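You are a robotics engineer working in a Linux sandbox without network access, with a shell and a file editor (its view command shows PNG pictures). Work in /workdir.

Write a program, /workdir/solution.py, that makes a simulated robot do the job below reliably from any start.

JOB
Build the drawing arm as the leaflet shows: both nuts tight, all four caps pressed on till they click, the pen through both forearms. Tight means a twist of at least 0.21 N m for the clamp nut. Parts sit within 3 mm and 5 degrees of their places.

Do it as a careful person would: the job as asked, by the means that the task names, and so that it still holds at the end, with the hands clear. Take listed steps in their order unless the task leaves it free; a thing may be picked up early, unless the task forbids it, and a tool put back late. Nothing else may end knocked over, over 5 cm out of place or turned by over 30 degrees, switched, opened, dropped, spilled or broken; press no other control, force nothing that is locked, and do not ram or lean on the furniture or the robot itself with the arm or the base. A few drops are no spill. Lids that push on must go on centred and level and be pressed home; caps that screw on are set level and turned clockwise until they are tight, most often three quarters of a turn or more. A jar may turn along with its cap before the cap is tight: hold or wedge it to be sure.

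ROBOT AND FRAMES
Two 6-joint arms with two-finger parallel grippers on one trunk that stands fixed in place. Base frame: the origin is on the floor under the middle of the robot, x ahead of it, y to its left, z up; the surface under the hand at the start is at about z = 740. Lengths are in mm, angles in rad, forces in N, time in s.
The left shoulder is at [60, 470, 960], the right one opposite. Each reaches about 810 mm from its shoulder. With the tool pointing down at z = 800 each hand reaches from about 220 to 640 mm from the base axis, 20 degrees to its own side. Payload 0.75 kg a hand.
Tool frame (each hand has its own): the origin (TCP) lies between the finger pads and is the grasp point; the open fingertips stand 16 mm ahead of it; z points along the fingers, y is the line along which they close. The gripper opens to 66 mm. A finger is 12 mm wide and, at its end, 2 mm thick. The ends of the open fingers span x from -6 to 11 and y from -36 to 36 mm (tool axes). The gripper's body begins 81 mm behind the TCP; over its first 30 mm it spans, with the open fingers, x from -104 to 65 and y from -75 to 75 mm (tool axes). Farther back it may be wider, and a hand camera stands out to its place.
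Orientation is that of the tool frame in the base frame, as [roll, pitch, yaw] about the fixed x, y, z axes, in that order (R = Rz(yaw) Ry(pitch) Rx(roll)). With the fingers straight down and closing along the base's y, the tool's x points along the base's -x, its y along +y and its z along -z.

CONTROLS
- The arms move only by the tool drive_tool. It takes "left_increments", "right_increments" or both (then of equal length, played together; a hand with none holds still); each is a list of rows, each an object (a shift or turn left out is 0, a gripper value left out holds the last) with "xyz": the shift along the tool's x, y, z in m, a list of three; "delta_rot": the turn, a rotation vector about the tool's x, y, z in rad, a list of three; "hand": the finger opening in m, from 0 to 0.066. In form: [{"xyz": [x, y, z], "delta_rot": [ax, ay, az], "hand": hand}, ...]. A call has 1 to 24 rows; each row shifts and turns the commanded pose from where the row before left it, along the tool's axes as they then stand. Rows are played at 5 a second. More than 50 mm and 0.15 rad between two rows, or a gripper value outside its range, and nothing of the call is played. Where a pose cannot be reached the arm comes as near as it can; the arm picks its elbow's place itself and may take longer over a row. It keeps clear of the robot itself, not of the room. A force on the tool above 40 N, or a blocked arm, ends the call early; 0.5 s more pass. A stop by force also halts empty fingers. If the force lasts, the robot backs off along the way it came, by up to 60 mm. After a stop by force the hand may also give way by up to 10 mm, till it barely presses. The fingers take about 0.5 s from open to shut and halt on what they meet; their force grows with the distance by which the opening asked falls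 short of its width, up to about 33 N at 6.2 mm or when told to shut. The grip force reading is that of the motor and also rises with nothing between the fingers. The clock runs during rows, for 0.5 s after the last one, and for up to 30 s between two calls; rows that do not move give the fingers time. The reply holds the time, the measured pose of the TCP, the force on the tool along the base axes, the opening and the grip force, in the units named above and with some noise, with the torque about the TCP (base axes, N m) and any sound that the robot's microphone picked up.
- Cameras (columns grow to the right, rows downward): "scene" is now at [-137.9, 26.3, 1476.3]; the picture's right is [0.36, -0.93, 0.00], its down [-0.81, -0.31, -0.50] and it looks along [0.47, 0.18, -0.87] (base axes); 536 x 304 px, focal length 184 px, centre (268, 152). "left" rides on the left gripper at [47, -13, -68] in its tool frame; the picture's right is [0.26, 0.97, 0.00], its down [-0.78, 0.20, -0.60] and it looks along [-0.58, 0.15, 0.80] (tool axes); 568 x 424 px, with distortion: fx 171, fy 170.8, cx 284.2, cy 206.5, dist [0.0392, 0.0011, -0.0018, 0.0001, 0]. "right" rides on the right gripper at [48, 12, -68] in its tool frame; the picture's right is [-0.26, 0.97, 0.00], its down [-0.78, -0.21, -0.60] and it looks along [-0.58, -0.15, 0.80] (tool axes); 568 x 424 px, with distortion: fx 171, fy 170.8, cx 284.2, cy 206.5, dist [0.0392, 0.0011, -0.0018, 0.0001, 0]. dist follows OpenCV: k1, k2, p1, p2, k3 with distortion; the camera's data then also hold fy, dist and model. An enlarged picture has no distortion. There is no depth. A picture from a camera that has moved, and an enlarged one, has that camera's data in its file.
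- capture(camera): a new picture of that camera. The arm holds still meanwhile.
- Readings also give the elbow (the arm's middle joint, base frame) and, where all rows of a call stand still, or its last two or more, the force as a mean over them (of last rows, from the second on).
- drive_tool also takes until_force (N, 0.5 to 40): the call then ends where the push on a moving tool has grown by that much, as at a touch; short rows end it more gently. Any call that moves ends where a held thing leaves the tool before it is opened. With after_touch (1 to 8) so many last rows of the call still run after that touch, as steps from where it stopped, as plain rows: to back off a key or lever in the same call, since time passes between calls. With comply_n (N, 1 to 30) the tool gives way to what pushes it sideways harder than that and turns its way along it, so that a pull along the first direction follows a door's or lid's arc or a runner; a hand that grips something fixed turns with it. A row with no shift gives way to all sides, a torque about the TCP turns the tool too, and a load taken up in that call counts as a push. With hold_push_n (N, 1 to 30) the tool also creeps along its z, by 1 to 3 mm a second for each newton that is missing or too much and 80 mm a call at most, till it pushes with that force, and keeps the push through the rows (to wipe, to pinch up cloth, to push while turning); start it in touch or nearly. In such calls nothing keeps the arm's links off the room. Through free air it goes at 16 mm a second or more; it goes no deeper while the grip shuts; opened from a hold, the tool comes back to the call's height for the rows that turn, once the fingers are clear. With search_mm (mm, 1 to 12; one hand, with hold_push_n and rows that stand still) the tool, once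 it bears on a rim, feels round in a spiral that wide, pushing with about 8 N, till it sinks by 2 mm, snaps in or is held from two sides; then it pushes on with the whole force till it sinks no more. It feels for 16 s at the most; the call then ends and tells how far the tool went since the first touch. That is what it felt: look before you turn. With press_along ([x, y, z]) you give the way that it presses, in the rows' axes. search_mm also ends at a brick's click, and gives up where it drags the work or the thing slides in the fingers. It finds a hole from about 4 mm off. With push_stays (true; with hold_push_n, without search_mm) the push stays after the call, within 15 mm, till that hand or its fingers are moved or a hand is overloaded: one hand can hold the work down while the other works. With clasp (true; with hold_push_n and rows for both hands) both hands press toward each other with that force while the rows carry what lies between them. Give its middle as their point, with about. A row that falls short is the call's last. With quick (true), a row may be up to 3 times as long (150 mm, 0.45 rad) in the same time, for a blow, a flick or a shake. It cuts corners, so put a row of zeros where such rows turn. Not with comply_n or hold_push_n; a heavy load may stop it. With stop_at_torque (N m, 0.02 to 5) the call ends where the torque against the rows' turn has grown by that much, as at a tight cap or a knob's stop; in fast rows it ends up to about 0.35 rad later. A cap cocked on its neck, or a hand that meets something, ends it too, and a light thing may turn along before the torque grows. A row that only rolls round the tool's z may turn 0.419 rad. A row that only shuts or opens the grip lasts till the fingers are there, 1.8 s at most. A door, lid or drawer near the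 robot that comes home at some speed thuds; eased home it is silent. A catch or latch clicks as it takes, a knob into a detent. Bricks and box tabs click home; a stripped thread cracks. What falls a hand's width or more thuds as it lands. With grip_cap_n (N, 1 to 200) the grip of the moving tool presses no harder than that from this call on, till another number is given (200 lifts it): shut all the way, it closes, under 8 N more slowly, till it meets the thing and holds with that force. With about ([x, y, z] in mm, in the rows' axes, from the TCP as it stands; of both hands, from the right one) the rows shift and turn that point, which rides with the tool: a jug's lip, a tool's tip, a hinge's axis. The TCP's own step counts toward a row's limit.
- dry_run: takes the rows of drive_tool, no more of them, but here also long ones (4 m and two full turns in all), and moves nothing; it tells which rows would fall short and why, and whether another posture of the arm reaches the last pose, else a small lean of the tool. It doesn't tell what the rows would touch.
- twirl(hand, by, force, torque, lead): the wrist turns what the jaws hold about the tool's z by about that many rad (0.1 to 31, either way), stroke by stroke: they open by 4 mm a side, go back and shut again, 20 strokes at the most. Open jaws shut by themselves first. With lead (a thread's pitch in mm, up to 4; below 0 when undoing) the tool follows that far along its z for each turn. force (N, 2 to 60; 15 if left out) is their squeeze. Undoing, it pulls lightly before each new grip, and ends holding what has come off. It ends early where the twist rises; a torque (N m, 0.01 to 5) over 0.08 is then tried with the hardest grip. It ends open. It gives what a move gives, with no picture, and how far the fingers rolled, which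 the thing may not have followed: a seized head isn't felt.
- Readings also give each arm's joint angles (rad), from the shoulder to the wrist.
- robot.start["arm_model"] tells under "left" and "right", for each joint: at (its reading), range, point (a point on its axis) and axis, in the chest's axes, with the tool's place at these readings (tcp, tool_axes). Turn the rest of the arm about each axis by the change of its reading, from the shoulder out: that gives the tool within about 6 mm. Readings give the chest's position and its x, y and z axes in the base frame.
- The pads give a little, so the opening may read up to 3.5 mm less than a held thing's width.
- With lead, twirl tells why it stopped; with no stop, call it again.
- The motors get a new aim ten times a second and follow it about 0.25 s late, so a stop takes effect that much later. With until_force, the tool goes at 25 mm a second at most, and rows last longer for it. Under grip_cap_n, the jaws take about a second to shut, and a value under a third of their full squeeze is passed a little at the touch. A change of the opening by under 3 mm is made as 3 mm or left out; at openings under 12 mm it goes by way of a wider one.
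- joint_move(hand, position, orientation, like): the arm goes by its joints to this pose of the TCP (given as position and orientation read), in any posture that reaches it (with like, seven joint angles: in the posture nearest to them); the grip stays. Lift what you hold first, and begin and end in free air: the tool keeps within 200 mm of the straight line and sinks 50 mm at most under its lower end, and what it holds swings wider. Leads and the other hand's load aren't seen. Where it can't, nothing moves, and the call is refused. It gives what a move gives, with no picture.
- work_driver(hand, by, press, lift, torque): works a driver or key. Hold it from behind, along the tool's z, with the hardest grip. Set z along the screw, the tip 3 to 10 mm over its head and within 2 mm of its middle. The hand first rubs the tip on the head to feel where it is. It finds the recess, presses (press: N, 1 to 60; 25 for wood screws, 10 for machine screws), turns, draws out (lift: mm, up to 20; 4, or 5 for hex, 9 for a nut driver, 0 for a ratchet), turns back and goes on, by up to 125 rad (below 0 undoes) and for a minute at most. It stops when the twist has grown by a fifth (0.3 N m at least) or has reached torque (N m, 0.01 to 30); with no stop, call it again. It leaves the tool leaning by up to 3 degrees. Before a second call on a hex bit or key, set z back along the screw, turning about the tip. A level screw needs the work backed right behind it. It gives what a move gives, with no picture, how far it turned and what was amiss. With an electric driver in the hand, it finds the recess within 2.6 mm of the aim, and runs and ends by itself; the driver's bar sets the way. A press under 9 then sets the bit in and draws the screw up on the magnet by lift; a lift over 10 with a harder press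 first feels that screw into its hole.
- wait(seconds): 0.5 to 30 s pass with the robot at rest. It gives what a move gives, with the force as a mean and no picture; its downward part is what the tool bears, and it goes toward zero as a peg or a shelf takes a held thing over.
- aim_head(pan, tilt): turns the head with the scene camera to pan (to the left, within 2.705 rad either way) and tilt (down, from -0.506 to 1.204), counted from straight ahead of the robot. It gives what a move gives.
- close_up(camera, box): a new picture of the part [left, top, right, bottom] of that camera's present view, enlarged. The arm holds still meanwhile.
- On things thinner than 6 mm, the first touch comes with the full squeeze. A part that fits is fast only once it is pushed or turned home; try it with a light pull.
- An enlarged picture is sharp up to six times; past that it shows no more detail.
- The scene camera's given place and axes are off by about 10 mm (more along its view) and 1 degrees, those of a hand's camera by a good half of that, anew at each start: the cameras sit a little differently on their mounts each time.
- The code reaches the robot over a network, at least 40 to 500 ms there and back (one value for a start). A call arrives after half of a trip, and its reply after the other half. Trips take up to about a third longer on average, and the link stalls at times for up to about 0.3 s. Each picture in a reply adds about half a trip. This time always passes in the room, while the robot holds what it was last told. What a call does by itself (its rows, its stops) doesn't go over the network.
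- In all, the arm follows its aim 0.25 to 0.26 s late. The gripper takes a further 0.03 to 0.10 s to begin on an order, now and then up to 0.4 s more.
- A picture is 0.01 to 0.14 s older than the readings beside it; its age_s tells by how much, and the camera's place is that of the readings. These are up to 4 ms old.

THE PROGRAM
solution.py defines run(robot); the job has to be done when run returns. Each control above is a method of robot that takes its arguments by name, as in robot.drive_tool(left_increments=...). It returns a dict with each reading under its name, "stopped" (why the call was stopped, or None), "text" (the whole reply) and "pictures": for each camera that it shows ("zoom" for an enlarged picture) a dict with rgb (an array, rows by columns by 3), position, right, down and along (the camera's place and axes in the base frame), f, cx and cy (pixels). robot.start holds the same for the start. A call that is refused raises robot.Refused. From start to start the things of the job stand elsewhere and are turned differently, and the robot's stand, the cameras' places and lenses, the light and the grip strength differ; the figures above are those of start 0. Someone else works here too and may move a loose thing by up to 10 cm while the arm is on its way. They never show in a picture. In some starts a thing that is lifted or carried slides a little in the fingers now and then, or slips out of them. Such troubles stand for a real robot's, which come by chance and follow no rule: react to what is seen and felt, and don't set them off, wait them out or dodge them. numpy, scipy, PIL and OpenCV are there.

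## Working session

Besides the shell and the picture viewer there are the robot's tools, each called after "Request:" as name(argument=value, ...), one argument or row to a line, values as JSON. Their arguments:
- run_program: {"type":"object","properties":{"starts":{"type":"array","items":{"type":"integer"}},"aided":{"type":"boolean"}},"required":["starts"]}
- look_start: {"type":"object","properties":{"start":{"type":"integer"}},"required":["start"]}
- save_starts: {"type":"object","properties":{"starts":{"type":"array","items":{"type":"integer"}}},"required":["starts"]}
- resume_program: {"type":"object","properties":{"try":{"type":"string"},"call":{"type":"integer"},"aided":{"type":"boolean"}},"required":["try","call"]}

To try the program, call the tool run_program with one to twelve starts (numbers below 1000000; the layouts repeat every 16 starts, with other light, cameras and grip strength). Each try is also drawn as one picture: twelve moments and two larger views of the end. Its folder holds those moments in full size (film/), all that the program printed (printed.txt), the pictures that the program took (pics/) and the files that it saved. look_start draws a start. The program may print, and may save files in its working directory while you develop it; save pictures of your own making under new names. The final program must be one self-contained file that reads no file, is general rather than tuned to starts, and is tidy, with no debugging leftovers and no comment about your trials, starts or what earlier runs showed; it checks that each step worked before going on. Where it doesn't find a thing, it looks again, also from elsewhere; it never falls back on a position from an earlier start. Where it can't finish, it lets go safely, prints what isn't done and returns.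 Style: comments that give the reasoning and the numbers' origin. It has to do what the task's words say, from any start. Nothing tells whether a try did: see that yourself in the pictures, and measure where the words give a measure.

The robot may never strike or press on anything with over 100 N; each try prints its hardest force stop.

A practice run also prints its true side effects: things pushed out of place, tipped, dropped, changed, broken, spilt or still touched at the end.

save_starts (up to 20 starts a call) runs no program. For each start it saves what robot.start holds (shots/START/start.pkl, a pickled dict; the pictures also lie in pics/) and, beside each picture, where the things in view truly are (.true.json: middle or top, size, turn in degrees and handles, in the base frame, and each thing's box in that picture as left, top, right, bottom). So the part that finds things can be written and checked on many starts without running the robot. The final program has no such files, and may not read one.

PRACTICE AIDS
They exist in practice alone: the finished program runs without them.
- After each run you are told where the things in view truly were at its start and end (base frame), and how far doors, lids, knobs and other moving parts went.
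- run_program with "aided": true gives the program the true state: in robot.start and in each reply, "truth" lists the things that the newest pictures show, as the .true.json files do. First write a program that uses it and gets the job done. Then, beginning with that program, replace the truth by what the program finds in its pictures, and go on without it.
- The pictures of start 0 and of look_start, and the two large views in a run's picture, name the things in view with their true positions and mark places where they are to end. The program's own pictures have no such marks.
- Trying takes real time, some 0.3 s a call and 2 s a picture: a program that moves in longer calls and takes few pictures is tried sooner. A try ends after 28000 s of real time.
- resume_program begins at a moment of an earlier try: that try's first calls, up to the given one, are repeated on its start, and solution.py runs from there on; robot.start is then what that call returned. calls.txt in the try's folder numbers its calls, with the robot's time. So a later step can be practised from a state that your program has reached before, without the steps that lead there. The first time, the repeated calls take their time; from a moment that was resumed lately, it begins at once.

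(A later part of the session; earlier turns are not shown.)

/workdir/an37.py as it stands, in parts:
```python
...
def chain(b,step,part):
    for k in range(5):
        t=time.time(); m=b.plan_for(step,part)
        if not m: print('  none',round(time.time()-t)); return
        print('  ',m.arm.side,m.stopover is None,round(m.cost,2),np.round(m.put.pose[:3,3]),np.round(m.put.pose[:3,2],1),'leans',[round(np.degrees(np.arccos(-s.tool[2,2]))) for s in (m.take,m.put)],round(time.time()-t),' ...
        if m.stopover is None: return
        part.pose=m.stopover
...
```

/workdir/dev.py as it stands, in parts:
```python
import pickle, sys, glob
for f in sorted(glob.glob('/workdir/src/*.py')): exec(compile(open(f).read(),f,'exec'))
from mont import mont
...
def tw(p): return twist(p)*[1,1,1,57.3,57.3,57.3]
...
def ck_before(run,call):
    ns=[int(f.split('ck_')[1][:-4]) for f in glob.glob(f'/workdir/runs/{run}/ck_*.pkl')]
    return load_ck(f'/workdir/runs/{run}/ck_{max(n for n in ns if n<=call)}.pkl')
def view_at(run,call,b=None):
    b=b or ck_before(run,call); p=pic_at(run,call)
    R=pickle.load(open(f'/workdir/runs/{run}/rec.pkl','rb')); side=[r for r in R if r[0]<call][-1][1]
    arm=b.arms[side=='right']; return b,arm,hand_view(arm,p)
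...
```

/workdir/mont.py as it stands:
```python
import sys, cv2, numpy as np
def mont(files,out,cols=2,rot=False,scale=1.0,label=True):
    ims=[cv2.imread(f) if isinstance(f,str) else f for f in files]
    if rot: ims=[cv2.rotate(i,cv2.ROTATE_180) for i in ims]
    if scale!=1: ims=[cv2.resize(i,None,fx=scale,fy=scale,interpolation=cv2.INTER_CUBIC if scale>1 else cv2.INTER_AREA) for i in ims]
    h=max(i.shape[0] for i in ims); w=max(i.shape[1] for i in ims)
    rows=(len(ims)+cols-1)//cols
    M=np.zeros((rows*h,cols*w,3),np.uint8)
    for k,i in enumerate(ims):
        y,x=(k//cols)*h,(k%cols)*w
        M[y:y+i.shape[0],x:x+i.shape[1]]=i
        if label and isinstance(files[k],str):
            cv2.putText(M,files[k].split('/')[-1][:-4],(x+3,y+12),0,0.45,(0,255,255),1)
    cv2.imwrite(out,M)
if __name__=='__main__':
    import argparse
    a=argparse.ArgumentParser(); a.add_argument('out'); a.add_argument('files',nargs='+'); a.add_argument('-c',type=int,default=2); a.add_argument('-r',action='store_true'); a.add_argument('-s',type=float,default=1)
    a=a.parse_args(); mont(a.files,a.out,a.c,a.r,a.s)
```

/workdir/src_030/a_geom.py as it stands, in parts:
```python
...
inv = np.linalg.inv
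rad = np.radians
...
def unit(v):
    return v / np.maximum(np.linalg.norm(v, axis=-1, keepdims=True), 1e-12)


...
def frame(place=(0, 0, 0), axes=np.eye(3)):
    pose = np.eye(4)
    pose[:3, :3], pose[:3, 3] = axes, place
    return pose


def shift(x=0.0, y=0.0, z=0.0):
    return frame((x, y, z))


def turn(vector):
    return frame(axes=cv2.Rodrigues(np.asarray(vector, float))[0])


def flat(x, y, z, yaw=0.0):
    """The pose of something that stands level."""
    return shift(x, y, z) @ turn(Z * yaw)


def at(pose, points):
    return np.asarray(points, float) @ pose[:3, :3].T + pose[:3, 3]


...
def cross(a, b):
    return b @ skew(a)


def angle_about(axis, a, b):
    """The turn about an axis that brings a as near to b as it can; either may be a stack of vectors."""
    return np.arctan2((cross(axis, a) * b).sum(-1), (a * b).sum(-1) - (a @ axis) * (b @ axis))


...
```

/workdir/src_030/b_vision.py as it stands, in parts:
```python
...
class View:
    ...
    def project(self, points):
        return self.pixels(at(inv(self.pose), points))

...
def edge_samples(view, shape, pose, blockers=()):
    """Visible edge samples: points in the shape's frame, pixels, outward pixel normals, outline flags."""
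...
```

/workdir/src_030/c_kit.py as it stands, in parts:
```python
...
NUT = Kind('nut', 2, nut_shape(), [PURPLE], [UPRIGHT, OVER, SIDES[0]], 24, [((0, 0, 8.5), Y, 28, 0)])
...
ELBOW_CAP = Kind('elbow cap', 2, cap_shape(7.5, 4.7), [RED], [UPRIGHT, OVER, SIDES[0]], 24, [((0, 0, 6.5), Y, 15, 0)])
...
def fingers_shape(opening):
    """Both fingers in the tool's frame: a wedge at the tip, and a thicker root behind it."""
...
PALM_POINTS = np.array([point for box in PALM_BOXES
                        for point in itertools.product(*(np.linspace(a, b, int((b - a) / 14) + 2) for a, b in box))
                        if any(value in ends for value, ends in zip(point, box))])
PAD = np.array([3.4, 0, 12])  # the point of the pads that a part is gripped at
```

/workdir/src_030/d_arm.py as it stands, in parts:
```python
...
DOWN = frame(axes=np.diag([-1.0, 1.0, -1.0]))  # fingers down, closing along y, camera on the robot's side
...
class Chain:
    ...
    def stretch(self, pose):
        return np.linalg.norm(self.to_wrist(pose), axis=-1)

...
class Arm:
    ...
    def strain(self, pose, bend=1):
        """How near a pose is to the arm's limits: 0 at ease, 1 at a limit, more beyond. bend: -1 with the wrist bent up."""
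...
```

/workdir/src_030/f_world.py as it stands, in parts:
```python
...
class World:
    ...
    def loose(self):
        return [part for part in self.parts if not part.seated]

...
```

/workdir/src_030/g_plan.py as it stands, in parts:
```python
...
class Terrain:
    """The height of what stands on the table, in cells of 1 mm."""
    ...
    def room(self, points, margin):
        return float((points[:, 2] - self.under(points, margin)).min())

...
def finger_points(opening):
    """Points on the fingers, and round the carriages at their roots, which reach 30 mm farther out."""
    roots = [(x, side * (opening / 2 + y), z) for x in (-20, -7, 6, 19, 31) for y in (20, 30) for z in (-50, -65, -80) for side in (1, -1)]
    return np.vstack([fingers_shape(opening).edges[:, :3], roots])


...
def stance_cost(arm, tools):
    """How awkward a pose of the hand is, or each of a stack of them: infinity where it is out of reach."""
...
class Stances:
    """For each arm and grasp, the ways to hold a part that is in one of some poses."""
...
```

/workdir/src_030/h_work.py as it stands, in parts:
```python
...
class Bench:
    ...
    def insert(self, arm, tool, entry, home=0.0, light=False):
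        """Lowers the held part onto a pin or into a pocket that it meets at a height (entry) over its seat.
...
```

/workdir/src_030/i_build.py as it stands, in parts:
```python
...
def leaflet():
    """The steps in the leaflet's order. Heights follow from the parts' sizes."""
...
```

View /tmp/m.png

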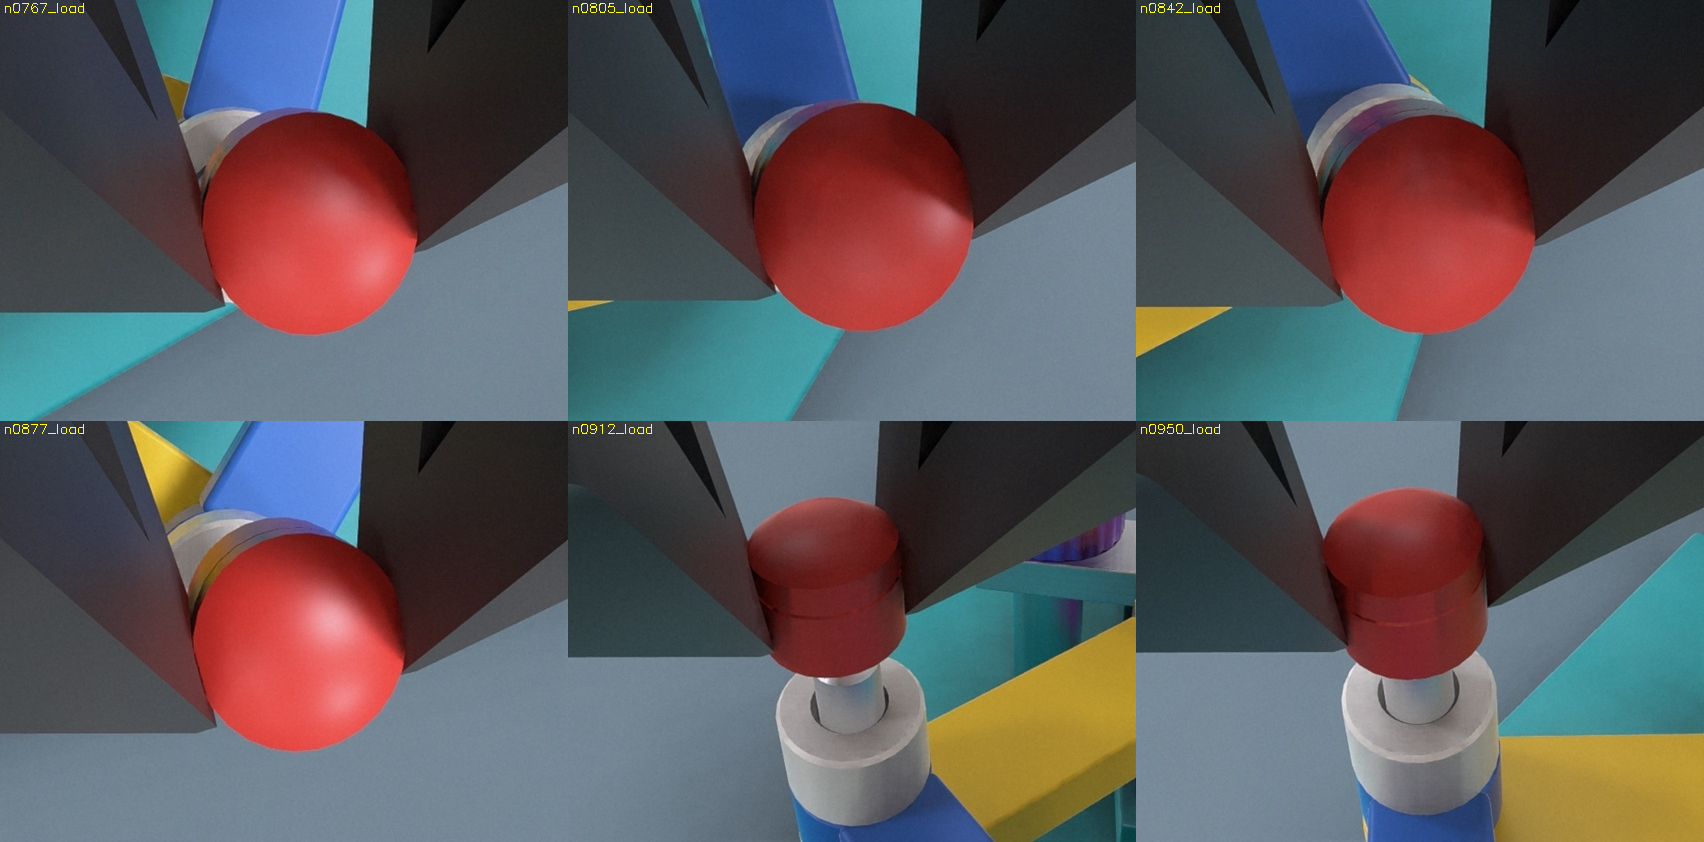

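```bash
cd /workdir && cat > /tmp/d1.py <<'E'
import sys; sys.path.insert(0,'/workdir')
from dev import *
run='030_start54'
b,arm,v=view_at(run,767)
print(arm.side, np.degrees(v.angles), v.f, v.centre, v.size)
print('mount',tw(inv(arm.given_mount)@arm.mount),'zero',np.degrees(arm.zero),'foot',tw(arm.foot))
print(arm.mount[:3,3], v.project(at(v.tool,PAD)))
print([ (p.kind.name,p.pose[:3,3]) for p in b.world.loose()])
pose=v.tool@frame(PAD)@frame(axes=v.tool[:3,:3].T)@shift(z=-6.5)
print(len(edge_samples(v,ELBOW_CAP.shape,pose)[0]), len(edge_samples(v,ELBOW_CAP.shape,pose,[(fingers_shape(15),v.tool,0.)])[0]))
E
timeout 100 python3 /tmp/d1.py; grep -E " (load|room) " runs/030_start54/log.txt | tail -22 | cut -c1-120
```

```text
right [ 56.51  44.36  65.    13.    40.38 152.58] 1025.5 [276.1 478.1] [568 421]
mount [-0.1   9.11 16.62 -0.17  0.05  0.03] zero [-0.22 -0.11 -0.32 -1.12  2.12 -0.09] foot [-4.24 -1.79 -1.17 -0.12  0.27 -0.01]
[ 31.84   8.49 -59.1 ] [261.82 218.15]
[('elbow cap', array([ 517.37, -432.78,  739.94])), ('elbow cap', array([ 368.4 , -411.37,  739.95])), ('pen', array([ 568.96, -324.71,  749.91]))]
87 0
525 load upper arm 1.00 [0.7 0.1 0.5 0.1 1.1 -0.2] 1.00
525 room 0.03 79.87 28.02
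553 load upper arm 0.99 [1.6 0.2 0.1 -0.2 0.3 -0.0] 0.99
553 room 0.68 101.06 56.33
588 load shaft cap 0.95 [0.4 0.3 -0.6 -0.1 -0.1 -0.2] 0.95
588 room 0.43 69.90 -0.16
618 load shaft cap 0.93 [-1.2 0.6 -0.8 0.0 -0.1 0.5] 0.93
618 room 0.39 68.26 -0.97
644 load ring 0.89 [-0.6 0.3 -0.6 0.1 -0.3 0.2] 0.89
644 room 0.20 70.49 -0.20
675 load footed forearm 0.92 [1.3 0.2 -0.2 -0.1 -1.4 0.6] 0.92
675 room 0.00 71.77 1.80
710 load ring 0.89 [1.8 0.3 0.7 0.0 0.1 0.8] 0.89
710 room 0.34 54.22 -0.07
740 load plain forearm 0.82 [-0.5 0.3 0.8 0.1 -1.5 0.4] 0.82
740 room 0.00 81.44 1.79
767 load elbow cap 0.00 [0.0 0.0 0.0 -0.0 -0.0 0.0] 0.00
805 load elbow cap 0.00 [0.0 0.0 0.0 -0.0 -0.0 -0.0] 0.00
842 load elbow cap 0.00 [-0.0 -0.0 0.0 -0.0 -0.0 -0.0] 0.00
877 load elbow cap 0.00 [0.0 0.0 0.0 0.0 -0.0 -0.0] 0.00
912 load elbow cap 0.00 [0.0 0.0 0.0 -0.0 -0.0 -0.0] 0.00
950 load elbow cap 0.00 [0.0 0.0 0.0 -0.0 0.0 -0.0] 0.00
```

```bash
cd /workdir && grep -A12 "^def fingers_shape" src_026/c_kit.py; awk '/TASK fit the footed/{p=1} p' runs/030_start61/log.txt | grep -vE "sunk|base " | cut -c1-150 | head -40; echo; awk '/TASK fit the left nut/{p=1} p' runs/030_start63/log.txt | cut -c1-130 | head -14; d=runs/030_start61; ls $d/n0[6-8]*_{load,inspect}.jpg | tail -22 | head -12
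```

```text
def fingers_shape(opening):
    """Both fingers in the tool's frame: a wedge at the tip, and a thicker root behind it."""
    shape = Shape(2)
    for side in (1, -1):
        def section(z, x0, x1, thickness):
            inner, outer = side * (opening / 2 + 0.2), side * (opening / 2 + 0.2 + thickness)
            return [(x0, inner, z), (x1, inner, z), (x1, outer, z), (x0, outer, z)]
        shape.taper(section(16, -1.6, 8.2, 2.5), section(-35, -11.3, 21.2, 13.7))
        shape.taper(section(-35, -11.3, 27, 15), section(-55, -16, 31, 20))
        shape.taper(section(-55, -16, 31, 20), section(-81, -20, 22, 20))
    return shape


752 TASK fit the footed forearm
758 inspect footed forearm 0.92 [-2.4 -0.1 -0.8 -0.5 0.0 0.5]
760 settled 1 [-0.8 0.4 0.3] push -0.15 bias [-0.7 12.6 -4.3 -4.7 2.9 3.2]
764 grip 16.00 miss [-2.4 -0.1 -4.2 -0.1 0.8 -0.4] [1.2 1.5 0.4 -0.1 -0.0 0.2]
765 move left True 3.15 lean 36.54 [0.0 0.0 7.0] 34 34
769 load footed forearm 0.81 [0.7 1.0 -1.8 0.3 -1.7 -3.1] 0.81
769 carrier 0.87 [0.1 0.3 -0.1 0.4 0.1 -0.1] 1.38
769 room 0.60 59.68 -3.11
769 TROUBLE fit the footed forearm: the footed forearm has turned in the hand 
771 load footed forearm 0.88 [-0.2 0.1 0.9 0.1 0.2 0.2] 0.88
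771 room 0.71 65.89 -0.43
775 settled 3 [0.4 0.7 0.9] push 2.33 bias [0.3 14.2 -1.6 -4.7 0.8 0.4]
778 rubbed [-2.3 -0.1 5.4] 2.01
790 survey [444.9 -83.1] -4.75
790 TASK fit the footed forearm
793 inspect footed forearm 0.91 [0.8 0.7 -0.8 -0.8 -0.2 0.5]
795 settled 1 [-0.5 -0.3 -1.4] push 0.19 bias [-0.3 13.6 -4.4 -6.5 4.0 6.3]
799 grip 16.00 miss [0.6 0.5 -0.9 -0.1 -0.0 -0.0] [-0.9 0.1 -0.1 -0.2 0.2 -0.1]
800 move left True 3.04 lean 41.26 [0.0 0.0 7.0] 34 34
802 TROUBLE fit the footed forearm: the left arm was stopped: stopped in row 11 (left hand): the held thing left the tool; the commanded pose is now t
810 survey [445.1 -83.1] -4.76
810 TASK fit the footed forearm
813 inspect footed forearm 0.84 [-0.7 0.7 -0.4 -0.6 -0.3 0.4]
815 inspect footed forearm 0.84 [-0.3 -0.1 -0.0 -0.1 -0.2 0.0]
817 inspect footed forearm 0.83 [0.0 0.2 -0.2 -0.2 -0.0 -0.0]
819 inspect footed forearm 0.83 [0.1 -0.2 -0.1 0.0 -0.0 -0.0]
819 TROUBLE fit the footed forearm: no way was found to take the footed forearm 
828 survey [445.2 -83.1] -4.76
828 TASK fit the footed forearm
832 inspect footed forearm 0.81 [-0.9 -0.9 2.0 -0.3 -0.3 -0.0]
834 inspect footed forearm 0.81 [0.1 0.1 0.3 -0.4 0.1 -0.0]
836 inspect footed forearm 0.82 [-0.1 -0.1 -0.1 -0.4 0.1 -0.0]
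838 inspect footed forearm 0.82 [0.1 -0.1 -0.2 -0.4 0.1 -0.0]
838 TROUBLE fit the footed forearm: no way was found to take the footed forearm 
847 survey [445.2 -83.1] -4.75
847 TASK fit the footed forearm
850 inspect footed forearm 0.76 [-0.6 -0.1 -0.1 0.7 0.2 -0.1]
852 inspect footed forearm 0.77 [0.2 0.5 -0.1 0.7 -0.2 0.1]
854 inspect footed forearm 0.78 [-0.0 -0.1 -0.0 0.5 -0.1 0.1]
856 inspect footed forearm 0.78 [-0.0 0.1 -0.0 0.2 -0.1 0.0]

264 TASK fit the left nut
271 inspect nut 1.00 [-0.9 -0.2 -0.1 0.0 0.0 2.9]
273 inspect nut 1.00 [0.1 0.3 -0.1 -0.0 0.0 2.5]
275 inspect nut 1.00 [0.1 0.1 -0.1 0.0 0.0 0.0]
277 inspect nut 1.00 [-0.1 -0.3 -0.2 0.0 0.0 1.0]
277 TROUBLE fit the left nut: no way was found to take the nut 
286 survey [459.6 -0.1] 0.30
286 TASK fit the left nut
289 inspect nut 1.00 [0.0 -0.0 0.3 -0.0 -0.0 0.0]
291 inspect nut 1.00 [0.0 0.2 -0.2 0.0 0.0 2.3]
293 inspect nut 1.00 [0.2 0.0 -0.2 0.0 0.0 -0.7]
295 inspect nut 1.00 [-0.3 -0.2 0.1 -0.0 0.0 0.0]
295 TROUBLE fit the left nut: no way was found to take the nut 
305 survey [460.0 -0.2] 0.34
runs/030_start61/n0726_inspect.jpg
runs/030_start61/n0737_load.jpg
runs/030_start61/n0758_inspect.jpg
runs/030_start61/n0769_load.jpg
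runs/030_start61/n0771_load.jpg
runs/030_start61/n0793_inspect.jpg
runs/030_start61/n0813_inspect.jpg
runs/030_start61/n0815_inspect.jpg
runs/030_start61/n0817_inspect.jpg
runs/030_start61/n0819_inspect.jpg
runs/030_start61/n0832_inspect.jpg
runs/030_start61/n0834_inspect.jpg
```

```bash
cd /workdir && d=runs/030_start61; python3 mont.py /tmp/m.png $d/n0758_inspect.jpg $d/n0769_load.jpg $d/n0793_inspect.jpg $d/n0813_inspect.jpg $d/n0832_inspect.jpg runs/030_start63/n0271_inspect.jpg -c 3 -s 1; sed -n '798,804p' $d/calls.txt; cat > /tmp/d2.py <<'E'
import sys; sys.path.insert(0,'/workdir')
from dev import *
b=ck_before('030_start63',270); w=b.world
nut=[p for p in w.loose() if p.kind is NUT]; print([p.pose[:3,3] for p in nut], w.leaflet[:3,3], w.mat[:3,3], [a.offset for a in b.arms])
part=max(nut,key=lambda p:p.pose[1,3]); part.pose=flat(702,184,750)
T=Terrain(w,part); S=Stances(b.arms,T,NUT,[part.pose])
print(np.isfinite(S.costs).sum(), S.costs.min())
arm=b.arms[0]
for lean in range(30,75,5):
    out=unit((part.middle-arm.chain.shoulder)*[1,1,0]); 
    res=[]
    for sg in (0,np.pi):
        tool=frame(at(part.pose,[0,0,8.5]))@turn(cross(out,Z)*rad(lean))@turn(Z*(angle_about(Z,X,out)+sg))@DOWN@frame(-PAD)
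        res+=[arm.chain.stretch(frame(-arm.offset)@tool),arm.strain(tool),T.room(at(tool,PALM_POINTS),7),T.room(at(tool,finger_points(28)),1),T.room(at(tool,finger_points(35)),2),stance_cost(arm,tool)]
    print(lean,np.array(res))
E
timeout 100 python3 /tmp/d2.py
```

```text
798 2080.9 s drive_tool
799 2082.5 s drive_tool
800 2084.1 s drive_tool
801 2087.4 s drive_tool
802 2088.5 s joint_move
803 2092.1 s drive_tool
804 2097.6 s drive_tool
[array([705.71, 192.1 , 749.98]), array([ 608.62, -504.19,  739.99])] [ 578.62 -124.33  750.  ] [577.87 -43.34 750.  ] [array([-0.  ,  0.95,  1.3 ]), array([-0.03, -1.03,  1.38])]
144 1.4046128271201404
30 [600.53   1.45   1.76 -12.66 -12.66    inf 594.54   1.55   2.43  -6.17  -8.21    inf]
35 [585.16   1.13  -4.07 -16.6  -16.6    5.37 579.59   1.55  -9.92 -11.49 -13.51    inf]
40 [570.96   0.96 -10.18 -20.73 -22.12   2.13 565.9    1.54 -22.4  -16.83 -18.05    inf]
45 [558.13   1.01 -16.53 -25.02 -25.39   2.86 553.65   1.54 -34.91 -21.43 -22.51    inf]
50 [546.88   1.28 -13.11 -29.43 -29.64    inf 543.05   1.52 -47.35 -24.96 -26.84    inf]
55 [537.39   1.54 -19.11 -33.94 -33.94    inf 534.27   1.57 -59.63 -29.41 -30.99    inf]
60 [529.83   1.78 -25.27 -38.5  -38.5     inf 527.48   1.81 -71.65 -33.64 -34.28    inf]
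65 [524.33   2.01 -31.56 -43.09 -43.09    inf 522.81   2.04 -83.33 -37.15 -37.62    inf]
70 [521.01   2.23 -37.92 -47.66 -47.66    inf 520.34   2.26 -89.99 -42.35 -42.35    inf]
```

View /tmp/m.png

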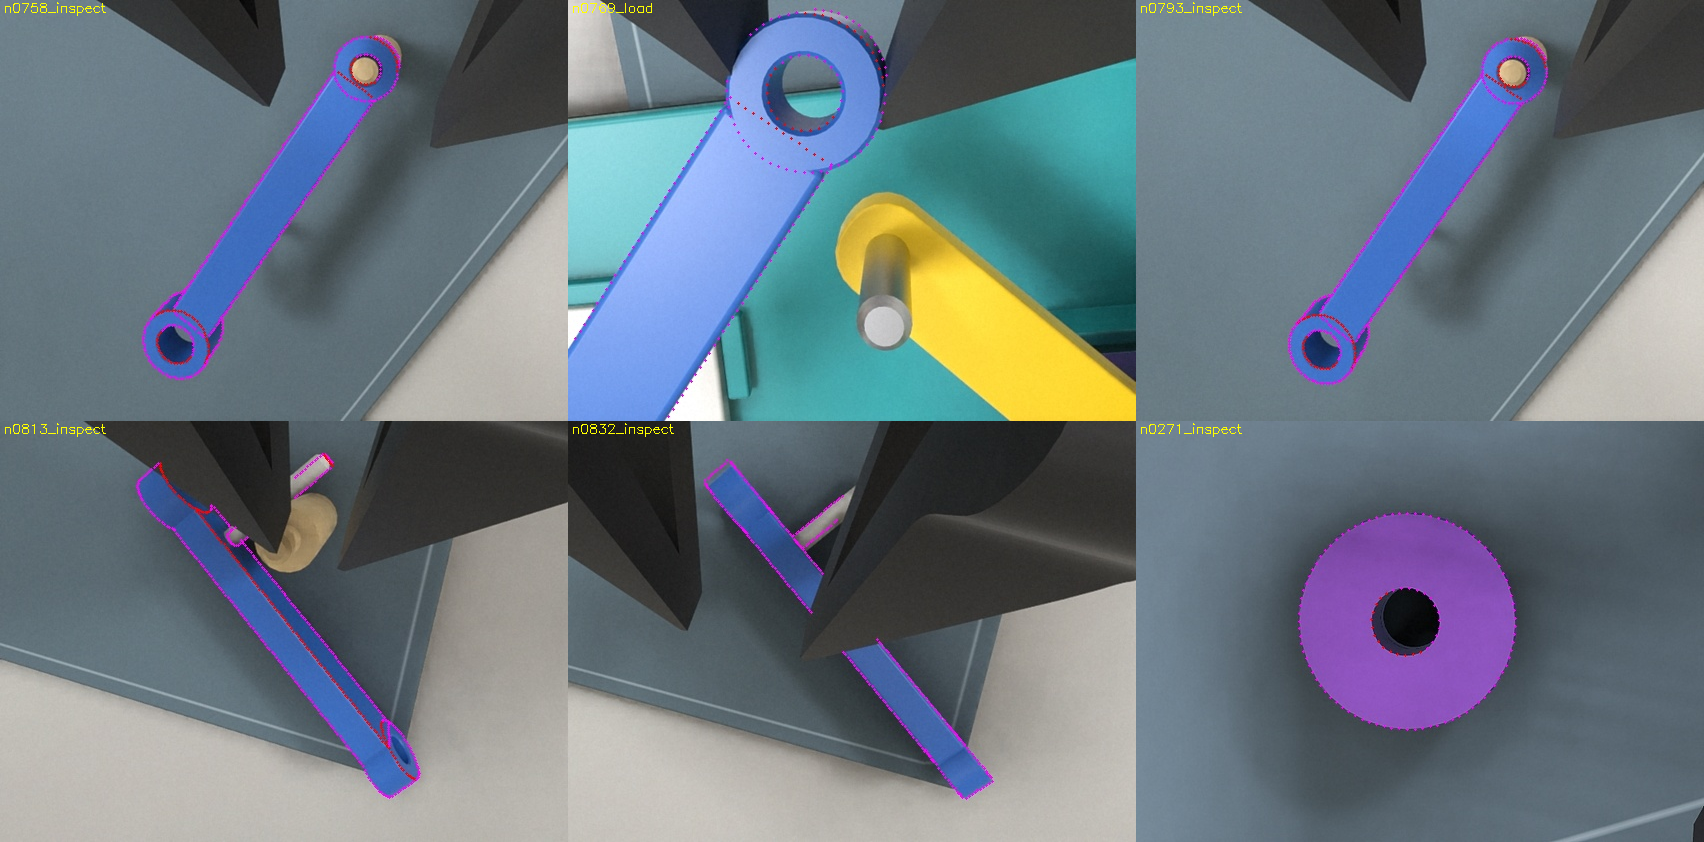

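```bash
cd /workdir && wc -l src/* && nproc && uptime
```

```text
   254 src/a_geom.py
   188 src/b_vision.py
   187 src/c_kit.py
   374 src/d_arm.py
    56 src/e_calibrate.py
   293 src/f_world.py
   253 src/g_plan.py
   327 src/h_work.py
     8 src/head.txt
   550 src/i_build.py
  2490 total
2
 19:25:35 up 16:46,  0 users,  load average: 0.13, 0.28, 0.38
```

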